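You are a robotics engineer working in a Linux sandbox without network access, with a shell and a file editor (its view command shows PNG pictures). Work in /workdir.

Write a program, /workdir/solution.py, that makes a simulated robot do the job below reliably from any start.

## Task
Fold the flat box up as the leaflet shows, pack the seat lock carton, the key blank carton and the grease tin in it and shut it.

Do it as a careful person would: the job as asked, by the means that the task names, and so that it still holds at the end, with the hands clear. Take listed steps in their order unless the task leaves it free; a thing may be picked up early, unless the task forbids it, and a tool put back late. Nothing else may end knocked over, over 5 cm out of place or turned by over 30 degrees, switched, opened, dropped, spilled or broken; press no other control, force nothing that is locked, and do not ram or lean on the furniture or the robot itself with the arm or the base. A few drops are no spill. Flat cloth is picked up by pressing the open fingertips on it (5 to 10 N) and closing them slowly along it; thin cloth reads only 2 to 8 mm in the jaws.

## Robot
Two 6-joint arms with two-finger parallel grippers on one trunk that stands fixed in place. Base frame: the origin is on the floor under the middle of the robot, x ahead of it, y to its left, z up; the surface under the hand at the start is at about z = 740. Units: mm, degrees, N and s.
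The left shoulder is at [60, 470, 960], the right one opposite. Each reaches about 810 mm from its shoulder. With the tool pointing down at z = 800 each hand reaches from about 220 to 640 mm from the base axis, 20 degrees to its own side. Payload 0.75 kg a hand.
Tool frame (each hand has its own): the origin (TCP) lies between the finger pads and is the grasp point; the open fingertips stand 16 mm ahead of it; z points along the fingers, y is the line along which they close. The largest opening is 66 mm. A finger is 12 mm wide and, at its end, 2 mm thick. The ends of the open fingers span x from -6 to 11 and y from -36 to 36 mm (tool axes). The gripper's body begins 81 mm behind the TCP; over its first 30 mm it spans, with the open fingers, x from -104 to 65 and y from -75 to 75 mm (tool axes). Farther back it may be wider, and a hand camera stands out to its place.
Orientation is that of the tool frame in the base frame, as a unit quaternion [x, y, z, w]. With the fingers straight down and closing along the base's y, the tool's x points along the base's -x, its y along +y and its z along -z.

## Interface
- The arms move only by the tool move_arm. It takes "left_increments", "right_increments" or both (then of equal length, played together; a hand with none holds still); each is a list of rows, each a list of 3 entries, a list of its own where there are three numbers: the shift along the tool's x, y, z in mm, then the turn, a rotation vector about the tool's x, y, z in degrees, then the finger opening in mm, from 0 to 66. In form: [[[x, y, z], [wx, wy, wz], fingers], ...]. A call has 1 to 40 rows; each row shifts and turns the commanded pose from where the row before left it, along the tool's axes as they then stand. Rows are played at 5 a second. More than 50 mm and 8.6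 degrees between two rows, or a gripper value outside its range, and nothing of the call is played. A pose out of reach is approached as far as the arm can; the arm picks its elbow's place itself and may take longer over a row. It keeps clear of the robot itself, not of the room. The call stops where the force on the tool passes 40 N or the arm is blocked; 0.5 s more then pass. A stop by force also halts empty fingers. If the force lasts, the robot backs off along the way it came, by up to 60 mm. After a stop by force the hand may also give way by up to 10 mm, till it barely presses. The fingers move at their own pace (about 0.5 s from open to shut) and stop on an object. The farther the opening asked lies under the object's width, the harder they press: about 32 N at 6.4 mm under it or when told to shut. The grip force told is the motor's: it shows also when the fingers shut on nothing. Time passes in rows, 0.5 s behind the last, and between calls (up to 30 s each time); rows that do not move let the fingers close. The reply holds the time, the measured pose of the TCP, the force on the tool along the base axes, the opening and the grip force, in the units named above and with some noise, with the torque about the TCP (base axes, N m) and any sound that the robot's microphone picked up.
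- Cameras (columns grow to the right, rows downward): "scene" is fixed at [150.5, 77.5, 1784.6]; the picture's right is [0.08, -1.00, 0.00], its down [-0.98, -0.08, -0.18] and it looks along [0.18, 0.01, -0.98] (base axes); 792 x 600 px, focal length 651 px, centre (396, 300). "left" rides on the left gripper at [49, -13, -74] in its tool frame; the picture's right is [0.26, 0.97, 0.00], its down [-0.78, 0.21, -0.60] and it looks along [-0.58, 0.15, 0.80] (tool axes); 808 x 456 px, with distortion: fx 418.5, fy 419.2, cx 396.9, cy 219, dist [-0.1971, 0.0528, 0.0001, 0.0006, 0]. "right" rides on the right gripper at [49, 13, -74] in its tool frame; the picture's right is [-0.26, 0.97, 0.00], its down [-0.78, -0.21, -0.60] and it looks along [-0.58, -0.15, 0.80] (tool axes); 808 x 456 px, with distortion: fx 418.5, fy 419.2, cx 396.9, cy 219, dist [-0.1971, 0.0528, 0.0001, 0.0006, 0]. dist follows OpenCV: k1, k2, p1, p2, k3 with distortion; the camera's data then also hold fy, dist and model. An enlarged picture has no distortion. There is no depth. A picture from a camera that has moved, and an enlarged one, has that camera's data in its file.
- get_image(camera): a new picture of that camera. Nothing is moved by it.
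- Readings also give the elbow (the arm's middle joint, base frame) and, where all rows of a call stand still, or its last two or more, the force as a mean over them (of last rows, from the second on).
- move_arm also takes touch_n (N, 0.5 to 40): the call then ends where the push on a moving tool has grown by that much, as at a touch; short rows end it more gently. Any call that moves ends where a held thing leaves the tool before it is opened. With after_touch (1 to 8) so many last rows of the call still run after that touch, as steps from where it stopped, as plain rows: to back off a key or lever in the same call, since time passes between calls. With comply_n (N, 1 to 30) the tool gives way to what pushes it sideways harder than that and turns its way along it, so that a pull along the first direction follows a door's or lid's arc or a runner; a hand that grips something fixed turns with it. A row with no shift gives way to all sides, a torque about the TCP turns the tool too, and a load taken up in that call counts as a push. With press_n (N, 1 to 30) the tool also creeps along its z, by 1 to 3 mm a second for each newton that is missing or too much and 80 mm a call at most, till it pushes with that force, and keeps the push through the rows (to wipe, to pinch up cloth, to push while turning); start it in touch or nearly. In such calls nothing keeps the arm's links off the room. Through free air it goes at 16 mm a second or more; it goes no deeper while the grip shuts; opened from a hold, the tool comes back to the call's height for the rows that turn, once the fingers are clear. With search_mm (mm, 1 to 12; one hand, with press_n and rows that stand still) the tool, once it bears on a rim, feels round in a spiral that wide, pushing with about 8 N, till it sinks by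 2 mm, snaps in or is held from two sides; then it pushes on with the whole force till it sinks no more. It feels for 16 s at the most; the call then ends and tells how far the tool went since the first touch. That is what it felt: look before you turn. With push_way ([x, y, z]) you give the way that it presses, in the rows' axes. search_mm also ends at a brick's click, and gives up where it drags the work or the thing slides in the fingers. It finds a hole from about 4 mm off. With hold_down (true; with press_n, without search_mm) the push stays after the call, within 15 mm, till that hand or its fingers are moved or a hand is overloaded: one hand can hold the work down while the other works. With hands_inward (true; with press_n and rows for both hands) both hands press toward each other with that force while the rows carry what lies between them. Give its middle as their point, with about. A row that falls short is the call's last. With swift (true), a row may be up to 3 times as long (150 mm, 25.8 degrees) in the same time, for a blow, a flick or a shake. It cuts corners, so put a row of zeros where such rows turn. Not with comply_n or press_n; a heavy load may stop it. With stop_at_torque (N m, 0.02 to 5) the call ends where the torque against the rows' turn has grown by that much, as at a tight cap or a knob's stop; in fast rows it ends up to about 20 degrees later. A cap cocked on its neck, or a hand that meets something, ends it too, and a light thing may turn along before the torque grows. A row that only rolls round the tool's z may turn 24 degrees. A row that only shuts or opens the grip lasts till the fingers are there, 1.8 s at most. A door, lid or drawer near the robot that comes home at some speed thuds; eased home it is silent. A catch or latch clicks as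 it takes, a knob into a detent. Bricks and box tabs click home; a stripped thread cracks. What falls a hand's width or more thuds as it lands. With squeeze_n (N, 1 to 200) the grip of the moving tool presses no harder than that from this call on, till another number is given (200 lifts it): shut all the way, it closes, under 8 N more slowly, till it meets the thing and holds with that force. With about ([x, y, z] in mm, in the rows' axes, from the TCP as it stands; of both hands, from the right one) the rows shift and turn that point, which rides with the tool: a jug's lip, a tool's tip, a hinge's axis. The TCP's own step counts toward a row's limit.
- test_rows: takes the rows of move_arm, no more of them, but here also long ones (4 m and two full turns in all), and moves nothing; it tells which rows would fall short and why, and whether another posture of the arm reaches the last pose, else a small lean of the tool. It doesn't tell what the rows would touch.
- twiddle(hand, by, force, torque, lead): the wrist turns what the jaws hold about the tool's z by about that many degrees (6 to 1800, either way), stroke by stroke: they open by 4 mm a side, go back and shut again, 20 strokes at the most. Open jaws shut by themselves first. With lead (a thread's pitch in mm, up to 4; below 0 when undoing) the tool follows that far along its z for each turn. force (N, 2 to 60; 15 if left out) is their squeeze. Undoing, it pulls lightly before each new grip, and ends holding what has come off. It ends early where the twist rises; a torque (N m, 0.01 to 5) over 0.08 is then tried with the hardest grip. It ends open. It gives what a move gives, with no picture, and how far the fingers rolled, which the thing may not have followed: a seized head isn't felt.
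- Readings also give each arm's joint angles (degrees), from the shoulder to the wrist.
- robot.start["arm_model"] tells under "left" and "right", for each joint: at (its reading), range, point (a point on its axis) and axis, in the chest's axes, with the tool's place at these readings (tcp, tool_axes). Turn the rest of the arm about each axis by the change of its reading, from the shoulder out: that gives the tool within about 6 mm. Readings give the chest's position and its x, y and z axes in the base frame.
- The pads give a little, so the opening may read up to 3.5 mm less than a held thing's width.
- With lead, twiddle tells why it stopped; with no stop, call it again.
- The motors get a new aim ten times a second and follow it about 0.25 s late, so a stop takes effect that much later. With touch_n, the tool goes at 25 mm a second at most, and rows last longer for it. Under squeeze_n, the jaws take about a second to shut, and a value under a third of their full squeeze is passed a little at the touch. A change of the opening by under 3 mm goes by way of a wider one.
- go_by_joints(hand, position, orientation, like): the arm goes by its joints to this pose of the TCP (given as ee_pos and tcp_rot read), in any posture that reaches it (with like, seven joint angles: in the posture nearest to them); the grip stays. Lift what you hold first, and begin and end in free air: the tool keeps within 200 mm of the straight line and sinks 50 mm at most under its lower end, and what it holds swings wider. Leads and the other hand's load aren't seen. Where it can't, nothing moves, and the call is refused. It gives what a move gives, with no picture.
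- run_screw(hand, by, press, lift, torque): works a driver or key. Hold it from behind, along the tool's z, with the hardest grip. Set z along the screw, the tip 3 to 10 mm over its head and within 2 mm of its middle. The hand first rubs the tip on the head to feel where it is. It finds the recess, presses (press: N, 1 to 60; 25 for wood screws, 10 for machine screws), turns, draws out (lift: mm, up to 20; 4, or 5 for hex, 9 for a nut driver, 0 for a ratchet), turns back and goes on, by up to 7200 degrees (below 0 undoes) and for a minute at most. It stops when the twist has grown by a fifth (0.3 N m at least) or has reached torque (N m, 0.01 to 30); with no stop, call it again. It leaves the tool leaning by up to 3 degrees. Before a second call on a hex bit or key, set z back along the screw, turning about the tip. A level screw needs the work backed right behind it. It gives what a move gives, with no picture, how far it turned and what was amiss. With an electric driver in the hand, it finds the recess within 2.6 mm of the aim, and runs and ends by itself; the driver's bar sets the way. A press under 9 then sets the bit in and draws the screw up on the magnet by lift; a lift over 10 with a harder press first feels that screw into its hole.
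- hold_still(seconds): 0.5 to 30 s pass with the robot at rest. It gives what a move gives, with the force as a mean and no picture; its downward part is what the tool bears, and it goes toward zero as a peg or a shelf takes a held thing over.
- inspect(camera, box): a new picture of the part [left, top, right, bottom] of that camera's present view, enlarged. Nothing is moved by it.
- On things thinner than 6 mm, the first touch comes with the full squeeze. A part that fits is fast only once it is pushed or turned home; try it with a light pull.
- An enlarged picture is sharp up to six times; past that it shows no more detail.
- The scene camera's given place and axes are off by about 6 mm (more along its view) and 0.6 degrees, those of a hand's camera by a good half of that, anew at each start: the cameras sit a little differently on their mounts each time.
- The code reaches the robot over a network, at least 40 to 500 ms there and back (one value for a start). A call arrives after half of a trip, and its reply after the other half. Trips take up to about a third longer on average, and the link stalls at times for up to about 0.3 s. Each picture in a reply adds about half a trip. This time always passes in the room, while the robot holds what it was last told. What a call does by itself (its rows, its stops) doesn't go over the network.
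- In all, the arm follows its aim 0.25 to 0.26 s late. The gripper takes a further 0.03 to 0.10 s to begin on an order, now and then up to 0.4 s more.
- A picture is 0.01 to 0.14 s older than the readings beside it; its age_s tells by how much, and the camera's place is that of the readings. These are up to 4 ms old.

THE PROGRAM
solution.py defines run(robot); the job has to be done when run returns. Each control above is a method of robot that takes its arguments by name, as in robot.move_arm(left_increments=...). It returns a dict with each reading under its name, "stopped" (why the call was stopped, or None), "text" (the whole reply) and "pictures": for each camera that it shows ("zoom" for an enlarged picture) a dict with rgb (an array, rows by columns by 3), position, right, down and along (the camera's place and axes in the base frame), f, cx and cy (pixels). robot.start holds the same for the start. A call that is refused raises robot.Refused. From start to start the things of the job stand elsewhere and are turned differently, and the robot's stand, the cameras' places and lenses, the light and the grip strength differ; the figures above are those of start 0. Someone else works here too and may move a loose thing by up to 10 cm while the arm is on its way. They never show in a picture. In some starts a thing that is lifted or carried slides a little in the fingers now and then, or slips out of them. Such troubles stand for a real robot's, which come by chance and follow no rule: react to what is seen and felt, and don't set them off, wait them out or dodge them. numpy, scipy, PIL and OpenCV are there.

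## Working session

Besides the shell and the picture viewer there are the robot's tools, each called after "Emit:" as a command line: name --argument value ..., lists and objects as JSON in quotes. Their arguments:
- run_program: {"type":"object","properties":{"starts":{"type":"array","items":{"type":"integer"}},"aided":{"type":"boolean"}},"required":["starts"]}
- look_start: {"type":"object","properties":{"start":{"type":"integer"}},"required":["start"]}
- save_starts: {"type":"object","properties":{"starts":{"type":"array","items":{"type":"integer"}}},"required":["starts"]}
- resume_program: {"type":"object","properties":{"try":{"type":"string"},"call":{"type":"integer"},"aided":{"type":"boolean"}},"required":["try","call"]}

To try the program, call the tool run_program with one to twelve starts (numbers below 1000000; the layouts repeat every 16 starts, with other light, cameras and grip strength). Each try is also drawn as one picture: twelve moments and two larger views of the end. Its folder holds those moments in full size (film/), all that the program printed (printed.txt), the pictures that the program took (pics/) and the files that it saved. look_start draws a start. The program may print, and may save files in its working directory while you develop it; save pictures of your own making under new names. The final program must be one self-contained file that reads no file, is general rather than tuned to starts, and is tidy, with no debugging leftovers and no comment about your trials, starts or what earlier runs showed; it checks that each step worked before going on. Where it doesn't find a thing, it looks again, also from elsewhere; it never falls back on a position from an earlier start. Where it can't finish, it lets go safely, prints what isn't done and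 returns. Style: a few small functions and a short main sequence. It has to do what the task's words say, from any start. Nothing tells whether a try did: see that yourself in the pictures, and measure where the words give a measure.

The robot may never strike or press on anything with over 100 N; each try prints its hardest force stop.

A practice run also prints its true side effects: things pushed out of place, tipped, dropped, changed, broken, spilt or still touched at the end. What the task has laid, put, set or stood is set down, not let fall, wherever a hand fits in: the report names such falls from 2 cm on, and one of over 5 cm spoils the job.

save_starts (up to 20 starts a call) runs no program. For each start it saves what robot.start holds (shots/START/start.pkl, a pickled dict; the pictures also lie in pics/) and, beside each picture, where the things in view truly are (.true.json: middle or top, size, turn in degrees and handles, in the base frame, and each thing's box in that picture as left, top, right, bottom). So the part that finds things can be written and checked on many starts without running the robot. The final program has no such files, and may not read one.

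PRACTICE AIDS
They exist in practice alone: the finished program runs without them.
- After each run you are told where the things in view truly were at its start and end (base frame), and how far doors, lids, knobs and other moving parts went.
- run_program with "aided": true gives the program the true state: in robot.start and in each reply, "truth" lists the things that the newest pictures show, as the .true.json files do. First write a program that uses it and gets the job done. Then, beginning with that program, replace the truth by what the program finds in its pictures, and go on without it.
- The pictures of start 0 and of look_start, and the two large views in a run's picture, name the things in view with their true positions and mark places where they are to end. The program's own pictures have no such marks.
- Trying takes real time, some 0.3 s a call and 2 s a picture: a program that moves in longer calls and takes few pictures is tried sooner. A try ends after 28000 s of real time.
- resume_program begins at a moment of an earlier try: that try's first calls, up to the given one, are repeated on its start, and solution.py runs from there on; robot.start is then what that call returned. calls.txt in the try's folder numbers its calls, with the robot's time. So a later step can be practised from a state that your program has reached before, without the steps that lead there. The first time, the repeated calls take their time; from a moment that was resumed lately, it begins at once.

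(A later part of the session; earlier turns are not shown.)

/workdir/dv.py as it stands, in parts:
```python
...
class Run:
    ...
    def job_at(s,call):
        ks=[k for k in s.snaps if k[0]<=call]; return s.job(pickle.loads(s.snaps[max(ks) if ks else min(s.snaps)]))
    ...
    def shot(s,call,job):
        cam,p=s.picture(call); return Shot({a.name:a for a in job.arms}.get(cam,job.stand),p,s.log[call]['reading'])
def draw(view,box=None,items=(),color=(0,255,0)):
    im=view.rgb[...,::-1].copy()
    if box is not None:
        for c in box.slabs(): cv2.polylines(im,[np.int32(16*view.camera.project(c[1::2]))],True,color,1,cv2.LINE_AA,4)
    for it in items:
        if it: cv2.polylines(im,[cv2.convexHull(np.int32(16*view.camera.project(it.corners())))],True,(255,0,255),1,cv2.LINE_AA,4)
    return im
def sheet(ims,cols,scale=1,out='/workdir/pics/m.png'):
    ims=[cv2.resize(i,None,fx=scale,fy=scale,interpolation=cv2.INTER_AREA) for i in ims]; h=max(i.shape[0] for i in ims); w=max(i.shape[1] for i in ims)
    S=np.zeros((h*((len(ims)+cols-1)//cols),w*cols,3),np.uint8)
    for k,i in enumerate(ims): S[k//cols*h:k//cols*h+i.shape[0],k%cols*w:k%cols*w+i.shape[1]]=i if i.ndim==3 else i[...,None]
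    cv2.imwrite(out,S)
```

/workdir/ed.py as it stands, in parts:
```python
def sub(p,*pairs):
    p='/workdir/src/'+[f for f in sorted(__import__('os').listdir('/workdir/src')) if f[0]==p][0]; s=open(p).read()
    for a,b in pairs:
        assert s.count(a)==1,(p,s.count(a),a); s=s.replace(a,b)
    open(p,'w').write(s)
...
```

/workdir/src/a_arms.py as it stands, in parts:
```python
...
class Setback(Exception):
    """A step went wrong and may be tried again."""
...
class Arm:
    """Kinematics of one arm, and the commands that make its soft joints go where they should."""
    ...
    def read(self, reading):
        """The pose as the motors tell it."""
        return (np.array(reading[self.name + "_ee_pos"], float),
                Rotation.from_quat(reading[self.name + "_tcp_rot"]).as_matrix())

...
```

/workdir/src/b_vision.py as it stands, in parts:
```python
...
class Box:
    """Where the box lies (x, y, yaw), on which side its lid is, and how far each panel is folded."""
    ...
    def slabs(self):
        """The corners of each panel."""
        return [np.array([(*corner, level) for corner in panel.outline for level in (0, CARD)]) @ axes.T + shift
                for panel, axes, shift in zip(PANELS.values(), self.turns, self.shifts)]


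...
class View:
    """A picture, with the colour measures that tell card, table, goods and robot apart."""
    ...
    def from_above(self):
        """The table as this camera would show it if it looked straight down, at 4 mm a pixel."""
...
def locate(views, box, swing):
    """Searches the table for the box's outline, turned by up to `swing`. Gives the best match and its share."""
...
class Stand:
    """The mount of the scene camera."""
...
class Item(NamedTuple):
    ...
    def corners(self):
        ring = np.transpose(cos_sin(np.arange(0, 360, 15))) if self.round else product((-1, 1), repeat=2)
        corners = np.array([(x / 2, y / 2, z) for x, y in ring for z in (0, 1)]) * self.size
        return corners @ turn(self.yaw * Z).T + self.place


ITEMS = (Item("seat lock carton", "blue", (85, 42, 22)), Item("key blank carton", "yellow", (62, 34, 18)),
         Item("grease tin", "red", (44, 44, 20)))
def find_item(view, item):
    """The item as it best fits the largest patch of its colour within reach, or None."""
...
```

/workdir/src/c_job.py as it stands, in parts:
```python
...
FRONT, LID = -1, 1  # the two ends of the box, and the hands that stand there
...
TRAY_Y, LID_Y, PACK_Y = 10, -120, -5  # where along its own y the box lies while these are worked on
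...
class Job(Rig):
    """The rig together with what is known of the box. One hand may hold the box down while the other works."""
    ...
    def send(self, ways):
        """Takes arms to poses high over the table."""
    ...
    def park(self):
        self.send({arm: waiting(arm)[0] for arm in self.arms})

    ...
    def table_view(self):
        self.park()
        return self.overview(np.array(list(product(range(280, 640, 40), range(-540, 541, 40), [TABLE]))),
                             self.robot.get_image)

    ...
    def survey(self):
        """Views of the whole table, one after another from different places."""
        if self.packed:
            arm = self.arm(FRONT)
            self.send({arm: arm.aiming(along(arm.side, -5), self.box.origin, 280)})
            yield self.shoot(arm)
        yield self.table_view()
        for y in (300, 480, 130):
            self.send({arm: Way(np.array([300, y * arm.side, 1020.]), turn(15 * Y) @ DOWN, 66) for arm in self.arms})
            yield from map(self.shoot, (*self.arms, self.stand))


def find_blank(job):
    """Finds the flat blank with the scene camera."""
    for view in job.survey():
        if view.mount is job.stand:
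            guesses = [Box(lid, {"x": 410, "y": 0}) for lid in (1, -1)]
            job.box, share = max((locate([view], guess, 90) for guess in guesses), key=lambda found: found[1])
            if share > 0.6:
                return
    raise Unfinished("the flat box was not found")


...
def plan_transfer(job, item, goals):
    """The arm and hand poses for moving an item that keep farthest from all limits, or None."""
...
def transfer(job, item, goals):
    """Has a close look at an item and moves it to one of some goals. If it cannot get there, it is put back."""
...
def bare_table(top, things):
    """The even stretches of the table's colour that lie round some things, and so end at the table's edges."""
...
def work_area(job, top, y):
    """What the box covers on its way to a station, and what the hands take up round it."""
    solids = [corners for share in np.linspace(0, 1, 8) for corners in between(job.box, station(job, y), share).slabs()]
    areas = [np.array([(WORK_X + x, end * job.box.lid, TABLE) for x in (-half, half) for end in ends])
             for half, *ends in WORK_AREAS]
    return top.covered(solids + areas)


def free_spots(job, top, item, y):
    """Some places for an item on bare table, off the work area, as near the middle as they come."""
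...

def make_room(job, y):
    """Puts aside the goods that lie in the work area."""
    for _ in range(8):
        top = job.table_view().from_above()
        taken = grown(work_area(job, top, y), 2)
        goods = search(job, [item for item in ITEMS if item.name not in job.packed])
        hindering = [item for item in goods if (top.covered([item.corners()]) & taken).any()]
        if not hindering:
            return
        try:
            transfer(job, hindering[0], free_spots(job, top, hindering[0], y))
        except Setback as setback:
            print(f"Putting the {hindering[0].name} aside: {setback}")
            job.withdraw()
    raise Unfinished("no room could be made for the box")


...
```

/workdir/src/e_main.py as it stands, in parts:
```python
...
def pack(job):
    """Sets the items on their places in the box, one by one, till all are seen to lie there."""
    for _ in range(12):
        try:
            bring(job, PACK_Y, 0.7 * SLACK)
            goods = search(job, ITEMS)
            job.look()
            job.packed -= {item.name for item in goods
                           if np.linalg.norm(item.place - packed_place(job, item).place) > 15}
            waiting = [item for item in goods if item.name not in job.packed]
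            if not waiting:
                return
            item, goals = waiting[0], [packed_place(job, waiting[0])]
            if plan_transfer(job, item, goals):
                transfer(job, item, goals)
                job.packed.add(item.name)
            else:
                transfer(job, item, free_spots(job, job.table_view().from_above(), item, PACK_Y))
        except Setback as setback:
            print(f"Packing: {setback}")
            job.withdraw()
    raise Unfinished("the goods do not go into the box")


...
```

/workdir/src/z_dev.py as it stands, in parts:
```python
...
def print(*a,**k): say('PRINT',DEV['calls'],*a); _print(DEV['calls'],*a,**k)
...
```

```bash
cd /workdir; cat > t26.py <<'EOF'
exec(open('dv.py').read())
r=Run('080_start139'); print([(c,list(r.log[c]['pictures'])) for c in r.calls if 58<c<100])
c=[c for c in r.calls if 70<c<=86 and 'scene' in r.log[c]['pictures']][0]
job=r.job_at(86); v=r.shot(c,job); top=v.from_above()
item=find_item(v,ITEMS[2]); print(item)
bt=bare_table(top,(job.box.slabs(),[item.corners()])); wa=work_area(job,top,TRAY_Y)
im=top.rgb[...,::-1].copy(); im2=im.copy(); im2[bt]=im2[bt]*0.5+(0,100,0); im2[wa]=im2[wa]*0.6+(0,0,100); im2[top.robot]=(255,0,0)
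sheet([draw(v,job.box,[item]),cv2.resize(np.vstack([im,im2]),None,fx=2,fy=2)],2)
EOF
python3 t26.py
```

```text
[(60, ['scene']), (63, ['scene']), (66, ['left']), (69, ['right']), (80, ['scene']), (83, ['scene']), (86, ['left']), (89, ['scene']), (92, ['scene']), (95, ['left']), (98, ['scene'])]Traceback (most recent call last):
  File "/workdir/t26.py", line 4, in <module>
    job=r.job_at(86); v=r.shot(c,job); top=v.from_above()
  File "<string>", line 15, in job_at
ValueError: min() iterable argument is empty
```

View /workdir/pics/m.png

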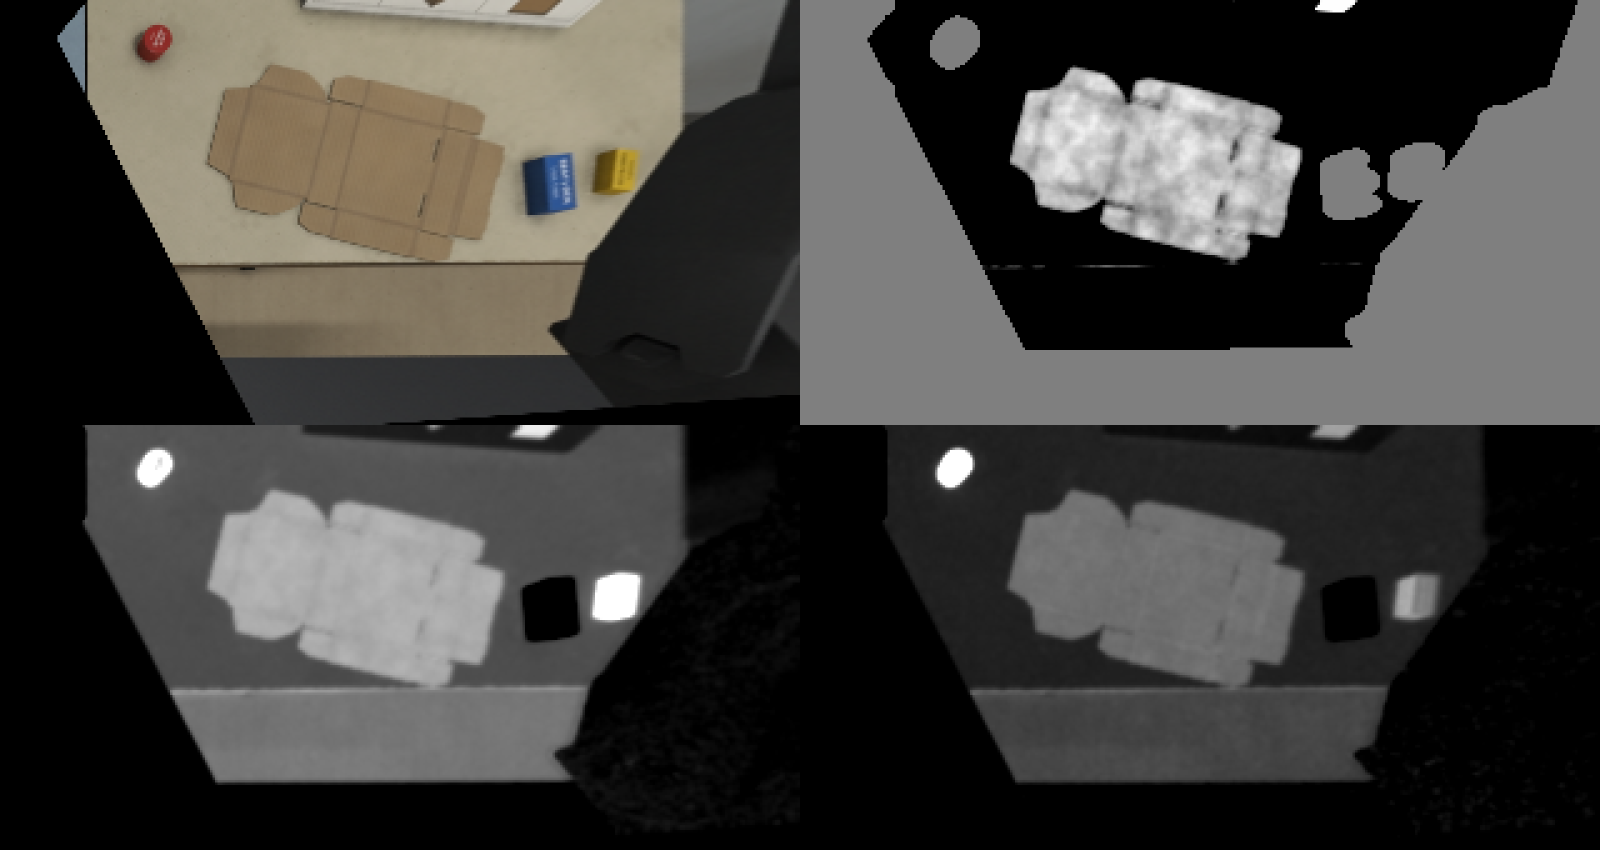

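```bash
cd /workdir; cat > t26.py <<'EOF'
exec(open('dv.py').read())
r=Run('080_start139')
c=80
job=Job.__new__(Job); job.stand=Stand(); job.stand.error=np.array([1.2,-2.4,-2.2,-.4,-.4,0]); job.arms=[]; job.box=Box(1,dict(x=365,y=-39,yaw=-4))
v=r.shot(c,job); top=v.from_above()
item=find_item(v,ITEMS[2]); print(item)
bt=bare_table(top,(job.box.slabs(),[item.corners()])); wa=work_area(job,top,TRAY_Y)
im=top.rgb[...,::-1].copy(); im2=im.copy(); im2[bt]=im2[bt]*0.5+(0,100,0); im2[wa]=im2[wa]*0.6+(0,0,100); im2[top.robot]=(255,0,0)
sheet([draw(v,job.box,[item]),cv2.resize(np.vstack([im,im2]),None,fx=2,fy=2)],2)
EOF
python3 t26.py
```

```text
NoneTraceback (most recent call last):
  File "/workdir/t26.py", line 7, in <module>
    bt=bare_table(top,(job.box.slabs(),[item.corners()])); wa=work_area(job,top,TRAY_Y)
                                        ^^^^^^^^^^^^
AttributeError: 'NoneType' object has no attribute 'corners'
```

View /workdir/pics/m.png

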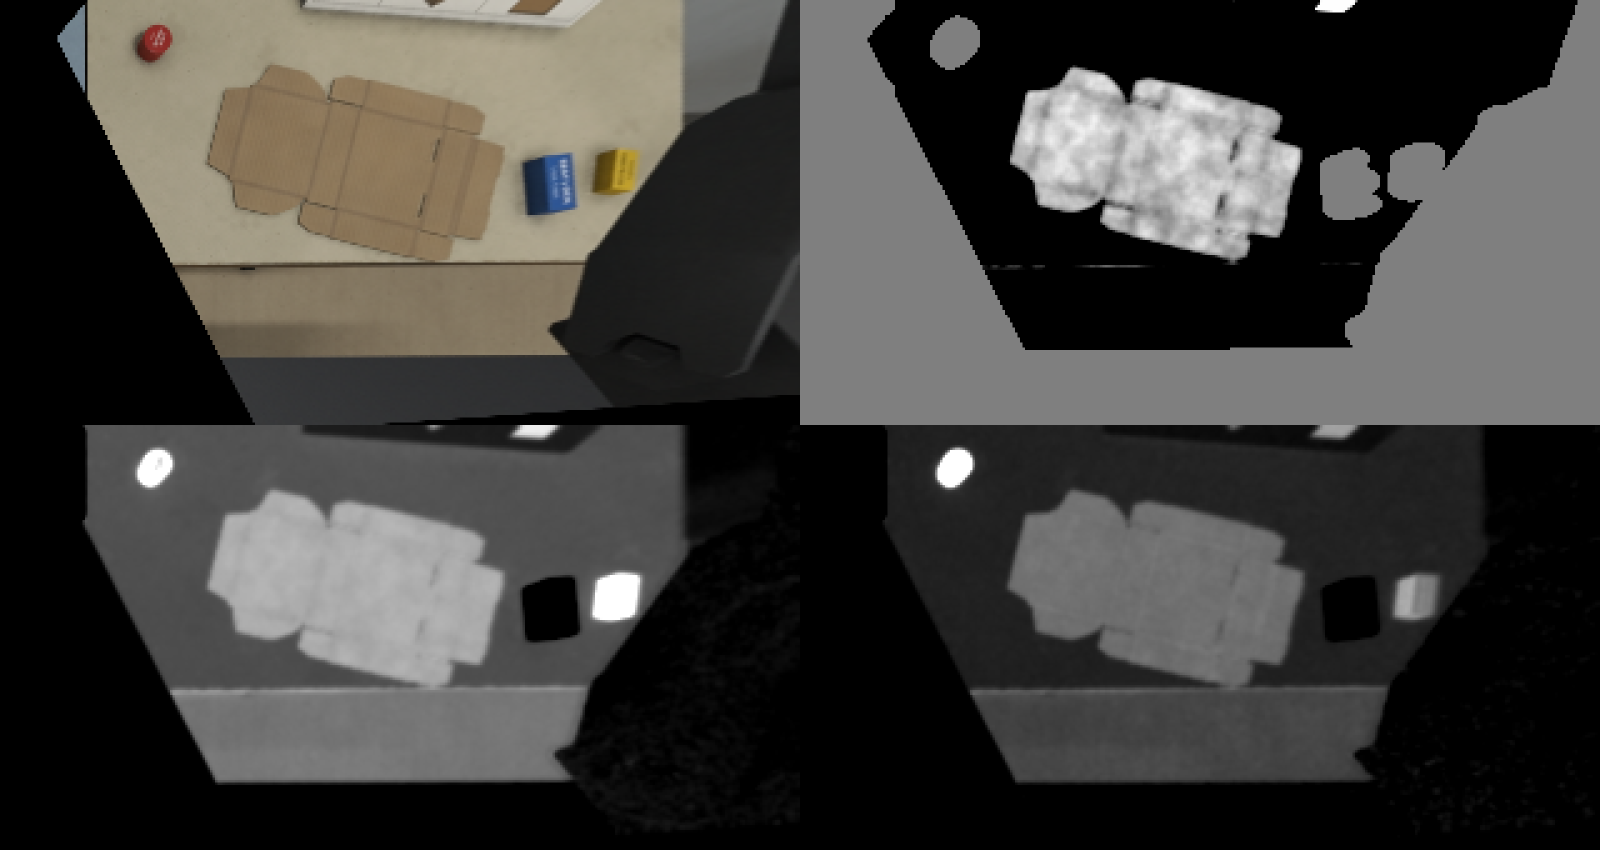

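```bash
cd /workdir; sed -i 's/^item=find_item.*/item=ITEMS[2]._replace(place=np.array([578,227,740.]))/' t26.py; python3 t26.py && echo ok
```

```text
ok
```

View /workdir/pics/m.png

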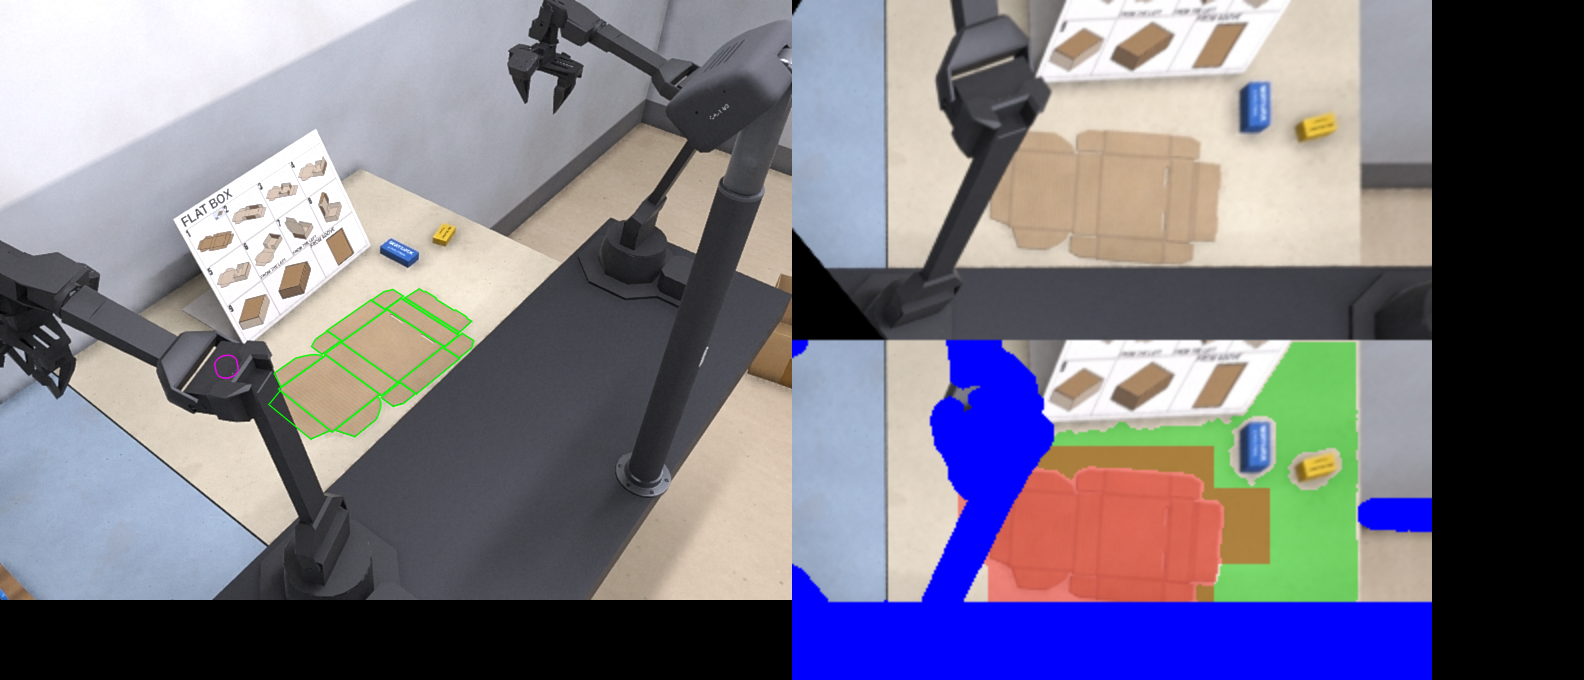

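```bash
cd /workdir; cat > t26.py <<'EOF'
exec(open('dv.py').read())
r=Run('080_start139')
job=Job.__new__(Job); job.stand=Stand(); job.stand.error=np.array([1.2,-2.4,-2.2,-.4,-.4,0]); rd=r.log[86]['reading']; job.arms=[Arm('left',rd),Arm('right',rd)]; job.box=Box(1,dict(x=365,y=-39,yaw=-4))
job.arms[0].error=np.array([0.7,0.2,0.3,-1.8,-0.8,-3.6,-1.,2.6,0.7,0.1,-0.5,0.,2.2,-1.,-3.4,0.1,-0.1,-0.1])
job.arms[1].error=np.array([-0.4,0.1,-0.4,1.8,-0.6,2.6,-0.9,1.2,-0.9,0.3,-0.,-0.,0.9,-0.2,-1.9,-0.4,-0.1,0.1])
ims=[]
for c in (86,66):
    v=r.shot(c,job); top=v.from_above()
    item=ITEMS[2]._replace(place=np.array([578,227,740.]))
    bt=bare_table(top,(job.box.slabs(),[item.corners()])); wa=work_area(job,top,TRAY_Y)
    im=top.rgb[...,::-1].copy(); im2=im.copy(); im2[bt]=im2[bt]*0.5+(0,100,0); im2[wa]=im2[wa]*0.6+(0,0,100); im2[top.robot]=(255,0,0)
    sp=free_spots(job,top,item,TRAY_Y); print([s.place for s in sp], bool(plan_transfer(job,item,sp)))
    ims+=[draw(v,job.box,[item]+sp),cv2.resize(im2,None,fx=2,fy=2)]
sheet(ims,2,0.8)
EOF
python3 t26.py && echo ok
```

```text
[array([516., 304., 740.]), array([516., 324., 740.]), array([524., 324., 740.]), array([460., 364., 740.])] True
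[array([516., 304., 740.]), array([516., 324., 740.]), array([524., 324., 740.]), array([460., 364., 740.])] True
ok
```

View /workdir/pics/m.png

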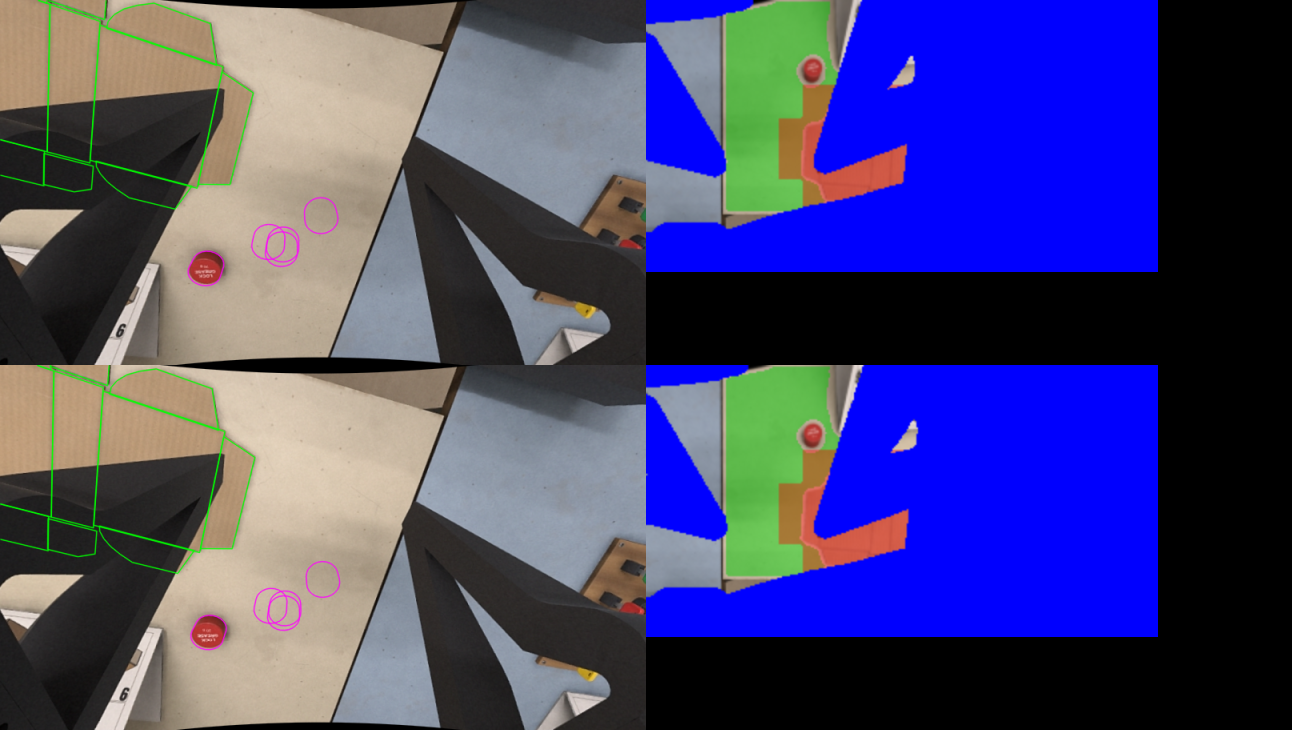

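```bash
cd /workdir; cat > e.py <<'EOF'
from ed import *
sub('c',('''        if self.packed:
            arm = self.arm(FRONT)
            self.send(''','''        if self.packed:
            arm = self.arm(FRONT)
            self.park()
            self.send('''),
('''            guesses = [Box(lid, {"x": 410, "y": 0}) for lid in (1, -1)]
            job.box, share = max((locate([view], guess, 90) for guess in guesses), key=lambda found: found[1])
''','''            guesses = [locate([view], Box(lid, {"x": 410, "y": 0}), 90)[0] for lid in (1, -1)]
            job.box, share = max((locate([view], guess, 9) for guess in guesses), key=lambda found: found[1])
'''),
('''def make_room(job, y):
    """Puts aside the goods that lie in the work area."""
    for _ in range(8):
        top = job.table_view().from_above()
''','''def put_aside(job, item, y):
    """Moves an item to a free spot, looking from one place after another for one that an arm reaches."""
    for view in job.survey():
        spots = free_spots(job, view.from_above(), item, y)
        if plan_transfer(job, item, spots):
            return transfer(job, item, spots)
    raise Setback(f"there is no place for the {item.name}")


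def make_room(job, y):
    """Puts aside the goods that lie in the work area."""
    top = View(*job.scene).from_above()
    for _ in range(8):
'''),
('''            transfer(job, hindering[0], free_spots(job, top, hindering[0], y))
''','''            put_aside(job, hindering[0], y)
'''))
sub('e',('''                transfer(job, item, free_spots(job, job.table_view().from_above(), item, PACK_Y))
''','''                put_aside(job, item, PACK_Y)
'''))
EOF
PYTHONPATH=. python3 e.py; cat src/z_dev.py | cut -c1-220 | sed -n 1,132p
```

```text
# ================================================================ development wrapper
import pickle, base64, time, traceback
np.set_printoptions(precision=1, suppress=True, linewidth=220)
SHORT={'flat box':'box','flat box inner wall':'inner','flat box wall top':'top','flat box front wall':'front','flat box back wall':'back','flat box lid':'lid','flat box lid flap':'flap'}
DEV=dict(track=[],calls=0,log={},snaps={},job=None,T=None,brief=[],peek=False,stop=None)
LOG=[]
def say(*a): LOG.append(' '.join(map(str,a)))
def true_box(truth,lid):
    T={t['name']:t for t in truth}
    if 'flat box' not in T: return None
    flip=abs((T['flat box']['yaw']+180)%360-180)>90
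    names=dict(SHORT)
    for a,n in (('left','far' if flip else 'near'),('right','near' if flip else 'far')):
        for k,v in (('side','side'),('front ear','front ear'),('back ear','back ear'),('lid wing','wing')): names[f'flat box {a} {k}']=n+' '+v
    T={names.get(k,k):t for k,t in T.items()}; l=-1 if flip else 1
    P={'front':(0,-69.1),'back':(0,69.2),'far side':(81.5,0),'near side':(-81.5,0)}
    if abs(T.get('back',{}).get('now',9))<3: P['lid']=(0,116.2)
    if abs(T.get('front',{}).get('now',9))<3: P['top']=(0,-116); P['inner']=(0,-122.9)
    A=[(0,0)];Q=[T['box']['centre'][:2]]
    for k,v in P.items():
        if k in T: A.append((v[0],v[1]*l)); Q.append(T[k]['pivot'][:2])
    A=np.array(A,float)@[1,1j]; Q=np.array(Q,float)@[1,1j]
    z=((Q-Q.mean())*np.conj(A-A.mean())).sum()+3000*np.exp(1j*np.radians(T['box']['yaw']+180*flip)); z/=abs(z); c=Q.mean()-z*A.mean()
    return dict(x=c.real,y=c.imag,yaw=np.degrees(np.angle(z)),tilt=T['box'].get('tilt',0),**{k:t['now'] for k,t in T.items() if 'now' in t and k in PANELS})
def abbr(k): return ''.join(w[0] for w in k.split()).upper() if ' ' in k else k
def show(t,box=None):
    if not t: return 'no truth'
    s=f"({t['x']:.0f},{t['y']:.0f},{t['yaw']:.1f})"+(f" tilt{t['tilt']:.0f}" if t['tilt']>1 else '')
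    if box: s+=f" err({box['x']-t['x']:.1f},{box['y']-t['y']:.1f},{box['yaw']-t['yaw']:.1f})"
    return s+' '+' '.join(f"{abbr(k)}{t[k]:.0f}"+(f"/{box[k]:.0f}" if box and abs(box[k]-t[k])>2.5 else '') for k in PANELS if k in t and (abs(t[k])>1.5 or (box and box[k]>2)))
class Proxy:
    def __init__(s,robot): s.r=robot; s.start=robot.start; s.Refused=robot.Refused
    def __getattr__(s,name):
        if name.startswith('_'): raise AttributeError(name)
        def call(**kw):
            r=getattr(s.r,name)(**kw); DEV['calls']+=1; DEV['clock']=r.get('clock') or DEV.get('clock')
            if r.get('pictures'):
                DEV['log'][DEV['calls']]={k:({c:{a:b for a,b in p.items() if a!='rgb'} for c,p in v.items()} if k=='pictures' else v) for k,v in r.items()}; DEV['log'][DEV['calls']]['reading']={k:v for k,v in DEV['job'].
                if 'truth' in r and ('zoom' in r['pictures'] or 'scene' in r['pictures']): DEV['T']=true_box(r['truth'],1) or DEV['T']
            if name=='move_arm':
                DEV['track'].append((DEV['calls'],list(kw),DEV.get('act'),[(a.joints,a.heading,a.bias,a.inverse(*a.commanded),a.inverse(*a.read(r)),a.way.force,r[a.name+'_wrist_force'],a.unsure) for a in DEV['job'].arms]
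                for l in r['text'].split('\n'):
                    if not l.startswith(('left_','right_','clock','chest','left joints','right joints','stops so far')) and l.strip(): say('  NOTE',DEV['calls'],l[:200])
            return r
        return call
def wrap(owner,name,before=None,after=None):
    f=getattr(owner,name) if owner else globals()[name]
    def g(*a,**k):
        if before: before(*a,**k)
        r=f(*a,**k)
        if after: after(r,*a,**k)
        return r
    g.__name__=name
    setattr(owner,name,g) if owner else globals().__setitem__(name,g)
def state(job):
    return dict(arms=[{k:(tuple(v) if k=='way' else v) for k,v in a.__dict__.items()} for a in job.arms],stand=job.stand.error,scene=(job.scene[0].shape,tuple(job.scene[1])),
                box=job.box and (job.box.lid,job.box.state),locked=job.locked,packed=set(job.packed),holder=job.holder and job.holder.name,hold_way=job.hold_way and tuple(job.hold_way),calls=DEV['calls'],
                extra={k:v for k,v in job.__dict__.items() if k not in ('arms','stand','scene','box','locked','packed','holder','hold_way','robot','reading')})
def snap(job,tag):
    DEV['snaps'][DEV['calls'],tag]=pickle.dumps(state(job))
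def restore(job,s):
    for a,d in zip(job.arms,s['arms']): a.__dict__.update(d); a.way=Way(*d['way']); a.opening=d.get('opening',a.way.width)
    job.clicks=2*bool(s['locked'])
    job.stand.error=s['stand']; job.scene=(np.zeros(s['scene'][0],np.uint8),Camera(*s['scene'][1])); job.box=s['box'] and Box(*s['box']); job.locked=s['locked']; job.packed=set(s['packed'])
    job.holder=next((a for a in job.arms if a.name==s['holder']),None); job.hold_way=s['hold_way'] and Way(*s['hold_way']); DEV['calls']=s['calls']; job.__dict__.update(s['extra'])
_init=Job.__init__
def init(job,robot):
    if RESUME: robot.start=dict(robot.start,pictures={'scene':dict(rgb=None,f=1,cx=0,cy=0,position=[0,0,0],right=X,down=Y,along=Z)})
    _init(job,robot); DEV['job']=job
    if RESUME:
        S=[(t,pickle.loads(base64.b64decode(b))) for t,b in RESUME]
        restore(job,min(S,key=lambda ts:abs(ts[0]-robot.start['clock'])+sum(abs(d['joints']-a.joints).sum() for d,a in zip(ts[1]['arms'],job.arms)))[1])
        DEV['resumed']=DEV['calls']
        if job.locked: TRAY_FOLDS.clear()
        DEV['skip']=True
Job.__init__=init
if RESUME: calibrate=lambda job:None
_room=make_room
def make_room(job,y):
    if not DEV.pop('skip',False): say('  room',DEV['calls']); _room(job,y)
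_print=print
def print(*a,**k): say('PRINT',DEV['calls'],*a); _print(DEV['calls'],*a,**k)
def looked(r,job,*a,**k):
    DEV['last']=show(DEV['T'],job.box) if DEV['T'] else show(dict(job.box.state,tilt=0)); say('  look',DEV['calls'],'hold' if job.holder else '',DEV['last'])
wrap(Job,'look',lambda job,expected=None,**k:DEV['log'].__setitem__(('look',DEV['calls']),(state(job),expected)),looked)
def begin(job,step=None):
    name=step.panel if step else 'goods'; DEV['t0']=DEV['calls']; DEV['act']=getattr(step,'action',pack).__name__; DEV['tries']=0
    if DEV["stop"] and (job.locked if DEV["stop"]==("locked",) else DEV["stop"]==(getattr(step,"action",pack).__name__,name)[:len(DEV["stop"])]): raise Unfinished("dev stop")
    say('==',DEV['calls'],getattr(step,'action',pack).__name__,name)
def done(r,job,step=None):
    if DEV['calls']>DEV['t0']:
        k=step.panel if isinstance(step,Fold) else None; T=DEV['T'] or {}
        DEV['brief'].append((f"{abbr(k)}={T.get(k,-1):.0f}/{job.box[k]:.0f}" if k else 'packed')+(f"+{T.get('inner',-1):.0f}" if k=='top' else '')+(f"x{DEV['tries']}" if DEV['tries']>1 else ''))
wrap(None,'fold',begin,done); wrap(None,'pack',begin,done)
def brought(job,y,*a): snap(job,'bring'); DEV['tries']+=1; say('  bring',DEV['calls'])
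wrap(None,'bring',brought)
def calibrated(r,job):
    say('cal',DEV['calls'],show(DEV['T'],job.box))
    for m in (job.stand,*job.arms): say(m.name,m.error)
wrap(None,'calibrate',None,calibrated)
for _n in ('slide','drag'): wrap(None,_n,lambda job,*a,_n=_n:(say('  '+_n,DEV['calls'],job.box.origin[:2],round(job.box['yaw']),*([a[0].name] if _n=='drag' else [])),DEV['brief'].append(_n)))
wrap(None,'lock',lambda job:DEV.update(act='lock'),lambda r,job:DEV['brief'].append(f"clicks{job.clicks}:{(DEV['T'] or {}).get('top',-1):.0f}+{(DEV['T'] or {}).get('inner',-1):.0f}"))
wrap(None,'transfer',lambda job,item,goals:say('  transfer',DEV['calls'],item.name,item.place,round(item.yaw),'->',[g.place for g in goals]),lambda r,job,item,goals:DEV['brief'].append(item.name[:4]))
wrap(Leaf,'meeting',lambda leaf,press:press>leaf.press and (say('  slip',DEV['calls']),DEV['brief'].append('slip')))
wrap(Job,'withdraw',lambda job:DEV['brief'].append('SETBACK@%d'%DEV['calls']))
def peek(job):
    job.send=lambda ways:None; job.close_up(); del job.send
def worked(r,job,paths,carrying=False):
    if any(np.any(w.force) for ways in paths.values() for w in ways) and DEV['peek'] and (DEV['peek'] is True or DEV.get('act') in DEV['peek']):
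        rd=job.reading; o=''
        for arm in paths:
            p=arm.true_pose(arm.inverse(*arm.read(rd)),arm.error)[0]; o+=f" {arm.name[0]} e{p-arm.way.place} F{np.round(rd[arm.name+'_wrist_force'])} w{rd[arm.name+'_width']:.0f}/{rd[arm.name+'_grip_force']:.0f}"
        peek(job); say('     ',DEV['calls'],o,'|',show(DEV['T']))
def hands(job,paths,carrying=False):
    n=max(len(v) for v in paths.values())
    for i in range(n):
        w=[paths[a][min(i,len(paths[a])-1)] if a in paths else a.way for a in job.arms]
        if np.linalg.norm(w[0].place-w[1].place)<260:
            g=handsep(w[0][:3],w[1][:3])
            if g[0]<4: say('  NEAR',DEV['calls'],g); DEV['brief'].append(f'NEAR{g[0]:.0f}'); break
wrap(Rig,'play',hands if CHECK else None,worked)
_run=run
def run(robot):
    DEV.update(OPTIONS)
    try: globals().get('experiment',_run)(Proxy(robot))
    except Exception: traceback.print_exc(file=__import__('sys').stdout)
    finally:
        if not OFFLINE: pickle.dump(dict(log=DEV['log'],snaps=DEV['snaps'],track=DEV['track']),open('dev.pkl','wb'))
        if not OFFLINE: open('log.txt','w').write('\n'.join(LOG))
        _print('BRIEF',DEV['calls'],f'cpu{time.process_time():.0f}',DEV.get('clock'),' '.join(DEV['brief']),'|',DEV.get('last'))
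```

```bash
cd /workdir; grep -n "bring\|==" runs/080_start9/log.txt | tail -8; grep -n "bring\|==" runs/080_start100/log.txt | tail -16 | head -8;  ./build dev resume=080_start9:519,080_start100:579
```

```text
107:  bring 522
111:  bring 525
115:  bring 528
119:  bring 531
123:  bring 534
127:  bring 537
131:  bring 540
135:  bring 543
77:  bring 486
79:== 510 raise_back back
80:  bring 510
87:== 558 pack goods
88:  bring 558
91:  bring 579
95:  bring 582
99:  bring 585
resume 080_start9 (519, 'bring') 953.1
resume 080_start100 (579, 'bring') 1152.6
```

Emit:
resume_program --try "080_start9" --call 519 --aided true

```text
start 9: the program ran to its end; ended at 1537 s after 281 calls; force stops 4, the hardest at 40 N; side effects: none; picture: runs/081_start9/film.png
truly, at the start (base frame, mm): flat box middle [440.0, -122.0, 741.0], turned 13.0 degrees; seat lock carton middle [590.0, -270.0, 751.0], turned -80.0 degrees; flat box inside top [439.0, -121.0, 743.0], turned 13.0 degrees; key blank carton middle [385.0, -378.0, 749.0], turned -115.0 degrees; grease tin middle [398.0, 342.0, 750.0], turned -51.0 degrees; flat box left front ear middle [358.0, -238.0, 741.0], turned to -0.0 degrees (shut 90.0, open 0.0); flat box wall top middle [466.0, -239.0, 741.0], turned to -0.0 degrees (shut 90.0, open 0.0); flat box inner wall middle [472.0, -265.0, 741.0], turned to 0.0 degrees (shut 90.0, open 0.0); flat box front wall middle [460.0, -213.0, 741.0], turned to -0.0 degrees (shut 90.0, open 0.0); flat box left lid wing middle [307.0, 35.0, 741.0], turned to 0.0 degrees (shut 90.0, open 0.0); flat box lid middle [400.0, 53.0, 741.0], turned to -0.0 degrees (shut 90.0, open 0.0); flat box lid flap middle [382.0, 134.0, 741.0], turned to 0.0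 degrees (shut 90.0, open 0.0); flat box left side middle [337.0, -146.0, 741.0], turned to -0.0 degrees (shut 90.0, open 0.0); flat box back wall middle [419.0, -32.0, 741.0], turned to -0.0 degrees (shut 90.0, open 0.0); flat box left back ear middle [317.0, -56.0, 741.0], turned to 0.0 degrees (shut 90.0, open 0.0); flat box right front ear middle [563.0, -192.0, 741.0], turned to -0.0 degrees (shut 90.0, open 0.0)
truly, at the end (base frame, mm): flat box middle [470.0, 57.0, 741.0], turned 20.0 degrees; seat lock carton middle [450.0, 85.0, 754.0], turned 20.0 degrees; flat box inside top [469.0, 58.0, 743.0], turned 20.0 degrees; key blank carton middle [513.0, 28.0, 752.0], turned -160.0 degrees; grease tin middle [439.0, 18.0, 753.0], turned -30.0 degrees; flat box wall top middle [493.0, -5.0, 789.0], turned to 88.7 degrees (shut 90.0, open 0.0); flat box inner wall middle [491.0, -1.0, 765.0], turned to 90.5 degrees (shut 90.0, open 0.0); flat box front wall middle [494.0, -8.0, 765.0], turned to 89.4 degrees (shut 90.0, open 0.0); flat box left side middle [393.0, 28.0, 765.0], turned to 89.4 degrees (shut 90.0, open 0.0); flat box left back ear middle [396.0, 97.0, 765.0], turned to 95.4 degrees (shut 90.0, open 0.0); flat box right side middle [546.0, 85.0, 765.0], turned to 89.4 degrees (shut 90.0, open 0.0); flat box right back ear middle [499.0, 136.0, 765.0], turned to 93.6 degrees (shut 90.0, open 0.0); flat box back wall middle [438.0, 142.0, 750.0], turned to 21.2 degrees (shut 90.0, open 0.0); flat box lid flap middle [386.0, 281.0, 820.0], turned to 50.4 degrees (shut 90.0, open 0.0); flat box left lid wing middle [339.0, 189.0, 798.0], turned to 91.5 degrees (shut 90.0, open 0.0); flat box lid middle [409.0, 219.0, 780.0], turned to -1.1 degrees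 (shut 90.0, open 0.0)
truly, parts that move: flat box left front ear turns from 90 (shut) to 0 (open) degrees: -0 at the start, -9.2 to 143.2 on the way, 89.6 at the end; flat box wall top turns from 90 (shut) to 0 (open) degrees: -0 at the start, -0 to 110.6 on the way, 88.7 at the end; flat box inner wall turns from 90 (shut) to 0 (open) degrees: 0 at the start, 0 to 108.9 on the way, 90.5 at the end; flat box front wall turns from 90 (shut) to 0 (open) degrees: -0 at the start, -0 to 98.1 on the way, 89.4 at the end; flat box left lid wing turns from 90 (shut) to 0 (open) degrees: 0 at the start, 0 to 172 on the way, 91.5 at the end; flat box lid turns from 90 (shut) to 0 (open) degrees: -0 at the start, -1.3 to 3.1 on the way, -1.1 at the end; flat box lid flap turns from 90 (shut) to 0 (open) degrees: 0 at the start, 0 to 107.4 on the way, 50.4 at the end; flat box left side turns from 90 (shut) to 0 (open) degrees: -0 at the start, -0 to 139.8 on the way, 89.4 at the end
617 Packing: stopped in row 4 (right hand): the force on the tool passed its limit at 40 N (the readings are from after the stop); the commanded pose is now the measured one
633 Packing: stopped in row 4 (right hand): the force on the tool passed its limit at 40 N (the readings are from after the stop); the commanded pose is now the measured one
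650 Putting the key blank carton aside: stopped in row 4 (right hand): the force on the tool passed its limit at 40 N (the readings are from after the stop); the commanded pose is now the measured one
667 Putting the key blank carton aside: stopped in row 4 (right hand): the force on the tool passed its limit at 40 N (the readings are from after the stop); the commanded pose is now the measured one
690 Putting the key blank carton aside: missed the key blank carton
712 Putting the key blank carton aside: missed the key blank carton
733 Putting the key blank carton aside: missed the key blank carton
754 Putting the key blank carton aside: missed the key blank carton
775 Putting the key blank carton aside: missed the key blank carton
796 Putting the key blank carton aside: missed the key blank carton
800 Not done (no room could be made for the box): the key blank carton is not packed, the lid is not shut
BRIEF 800 cpu16 1536.4 clicks2:-1+-1 drag FBE=98/98 NBE=97/95 drag seat SETBACK@617 SETBACK@633 SETBACK@650 SETBACK@667 SETBACK@690 SETBACK@712 SETBACK@733 SETBACK@754 SETBACK@775 SETBACK@796 SETBACK@798 | (403,3,3.2) err(4.5,1.3,0.0) front89 top90 inner90 back20 flap50 FBE94/101 FW91 NFE90 NBE96 NW92
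```

```bash
cd /workdir; cut -c1-230 runs/081_start9/log.txt | head -60; ls runs/081_start9/pics | grep png | tr '\n' ' '
```

```text
cal 519 no truth
scene [-0.4 -1.8 -1.   0.1 -0.4 -0.2]
left [ 0.1 -0.1 -0.2 -0.4 -0.9  5.6 -1.   2.   0.7  0.1  0.   0.   6.7 -4.7 -4.6  0.2 -0.3  0.2]
right [-1.2  0.3 -0.1  3.4  0.  -2.3  1.6  0.8 -0.3  0.1 -0.4 -0.1  0.9  0.8 -0.3 -0.3  0.1 -0.1]
== 519 turn_ear far back ear
  bring 519
  room 519
  look 528  (383,-10,0.9) err(5.0,1.6,-0.0) front89 top83/90 inner96/90 back24 flap50 FFE90 FW91 NFE90 NBE92/75 NW92/89
  drag 528 [388.   -8.4] 1 left
  look 538  (388,8,-0.9) err(4.8,1.2,-0.1) front89 top83/90 inner96/90 back23 flap50 FBE92/76 FW91 NFE90 NBE92/75 NW92/88
  look 543 hold (388,8,-1.0) err(4.7,1.6,-0.0) front90 top83/90 inner96/90 back23 flap50 FS89 FFE90 FBE92/76 NS89 NFE90 NBE92/75
  look 554  (390,9,-2.1) err(5.0,1.5,-0.0) front89 top84/90 inner96/90 back19 flap50 FBE98 FW91 NFE90 NBE92/75 NW92/88
== 554 turn_ear near back ear
  bring 554
  look 559 hold (390,9,-2.1) err(5.2,1.9,0.1) front90 top84/90 inner96/90 back19 flap50 FS89 FFE90 FBE98 NS89 NFE90 NBE92/75
  look 570  (390,9,-1.7) err(4.9,2.0,-0.1) front89 top84/90 inner96/90 back19 flap50 FBE98 FW91 NFE90 NBE97 NW92/88
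== 570 crease_wing far wing
== 570 crease_wing near wing
== 570 curl_flap flap
== 570 raise_back back
== 570 pack goods
  bring 570
  room 570
  look 577  (390,9,-1.7) err(4.8,1.9,-0.2) front89 top84/90 inner96/90 back19 flap50 FBE98 FW91 NFE90 NBE97 NW92/88
  drag 577 [394.8  10.9] -2 left
  look 587  (389,-4,0.6) err(5.0,1.6,0.1) front89 top84/90 inner96/90 back19 flap50 FFE90 FW91 NFE90 NBE96 NW92/88
  look 594  (389,-4,0.6) err(5.0,1.6,0.1) front89 top84/90 inner96/90 back19 flap50 FFE90 FW91 NFE90 NBE96 NW92/88
  transfer 594 seat lock carton [400.   15.6 740.5] 158 -> [array([393.9,  34.6, 742.8])]
  bring 605
  look 612  (390,-3,0.9) err(4.6,1.7,-0.2) front89 top84/90 inner96/90 back19 flap50 FFE90 FW91 NFE90 NBE96 NW92/88
  transfer 612 key blank carton [434.9 -36.1 741.1] 179 -> [array([428.8, -20. , 742.8])]
  NOTE 617 stopped in row 4 (right hand): the force on the tool passed its limit at 40 N (the readings are from after the stop); the commanded pose is now the measured one
PRINT 617 Packing: stopped in row 4 (right hand): the force on the tool passed its limit at 40 N (the readings are from after the stop); the commanded pose is now the measured one
  bring 619
  look 628  (403,3,3.2) err(4.5,1.3,0.0) front89 top90 inner90 back20 flap50 FBE94/101 FW91 NFE90 NBE96 NW92
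  transfer 628 key blank carton [449.2 -27.8 740.6] 1 -> [array([442.5, -12.7, 742.8])]
  NOTE 633 stopped in row 4 (right hand): the force on the tool passed its limit at 40 N (the readings are from after the stop); the commanded pose is now the measured one
PRINT 633 Packing: stopped in row 4 (right hand): the force on the tool passed its limit at 40 N (the readings are from after the stop); the commanded pose is now the measured one
  bring 635
  room 635
  transfer 645 key blank carton [471.6 -17.5 740.6] 6 -> [array([ 524., -272.,  740.]), array([ 528., -264.,  740.]), array([ 532., -272.,  740.]), array([ 524., -312.,  740.])]
  NOTE 650 stopped in row 4 (right hand): the force on the tool passed its limit at 40 N (the readings are from after the stop); the commanded pose is now the measured one
PRINT 650 Putting the key blank carton aside: stopped in row 4 (right hand): the force on the tool passed its limit at 40 N (the readings are from after the stop); the commanded pose is now the measured one
  transfer 662 key blank carton [494.4  -4.1 740.3] 10 -> [array([ 524., -268.,  740.]), array([ 528., -264.,  740.]), array([ 532., -272.,  740.]), array([ 524., -312.,  740.])]
  NOTE 667 stopped in row 4 (right hand): the force on the tool passed its limit at 40 N (the readings are from after the stop); the commanded pose is now the measured one
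PRINT 667 Putting the key blank carton aside: stopped in row 4 (right hand): the force on the tool passed its limit at 40 N (the readings are from after the stop); the commanded pose is now the measured one
  transfer 683 key blank carton [527.7   8.4 739.7] 20 -> [array([ 608., -196.,  740.]), array([ 624., -200.,  740.]), array([ 628., -204.,  740.]), array([ 648., -200.,  740.])]
PRINT 690 Putting the key blank carton aside: missed the key blank carton
  transfer 705 key blank carton [530.5   2.7 739.8] 19 -> [array([ 608., -196.,  740.]), array([ 624., -200.,  740.]), array([ 628., -204.,  740.]), array([ 648., -200.,  740.])]
PRINT 712 Putting the key blank carton aside: missed the key blank carton
  transfer 726 key blank carton [529.    7.5 739.9] 18 -> [array([ 608., -196.,  740.]), array([ 624., -200.,  740.]), array([ 628., -204.,  740.]), array([ 648., -200.,  740.])]
PRINT 733 Putting the key blank carton aside: missed the key blank carton
  transfer 747 key blank carton [527.1  12.6 740. ] 19 -> [array([ 608., -196.,  740.]), array([ 624., -200.,  740.]), array([ 628., -204.,  740.]), array([ 648., -200.,  740.])]
PRINT 754 Putting the key blank carton aside: missed the key blank carton
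  transfer 768 key blank carton [525.3  17.5 740. ] 20 -> [array([ 608., -196.,  740.]), array([ 624., -200.,  740.]), array([ 628., -204.,  740.]), array([ 648., -200.,  740.])]
PRINT 775 Putting the key blank carton aside: missed the key blank carton
  transfer 789 key blank carton [523.5  23.2 739.9] 21 -> [array([ 608., -196.,  740.]), array([ 624., -200.,  740.]), array([ 648., -196.,  740.]), array([ 648., -200.,  740.])]
PRINT 796 Putting the key blank carton aside: missed the key blank carton
PRINT 800 Not done (no room could be made for the box): the key blank carton is not packed, the lid is not shut
578_right.png 580_zoom.png 581_left.png 582_right.png 590_zoom.png 591_left.png 592_right.png 596_zoom.png 597_left.png 607_zoom.png 608_left.png 609_right.png 613_zoom.png 614_left.png 623_zoom.png 624_left.png 625_right.png 629_right.png 631_zoom.png 632_left.png 633_right.png 641_zoom.png 642_left.png 643_right.png 646_right.png 648_zoom.png 649_left.png 650_right.png 653_left.png 665_right.png 667_zoom.png 668_left.png 669_right.png 672_right.png 681_right.png 683_zoom.png 684_left.png 685_right.png 688_right.png 698_right.png 701_right.png 703_scene.png 706_right.png 715_right.png 718_right.png 720_scene.png 723_right.png 732_right.png 734_scene.png 736_right.png 738_scene.png 740_left.png 741_right.png 744_right.png 754_right.png 756_scene.png 758_right.png 760_scene.png 762_left.png 763_right.png 766_right.png 775_right.png 777_scene.png 779_right.png 781_scene.png 783_left.png 784_right.png 787_right.png 796_right.png 798_scene.png 800_right.png 802_scene.png 804_left.png 805_right.png 808_right.png 817_right.png 819_scene.png 821_right.png 823_scene.png 825_left.png 826_right.png 829_right.png 838_right.png 840_scene.png 842_right.png 844_scene.png 846_left.png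 847_right.png 850_right.png 
```

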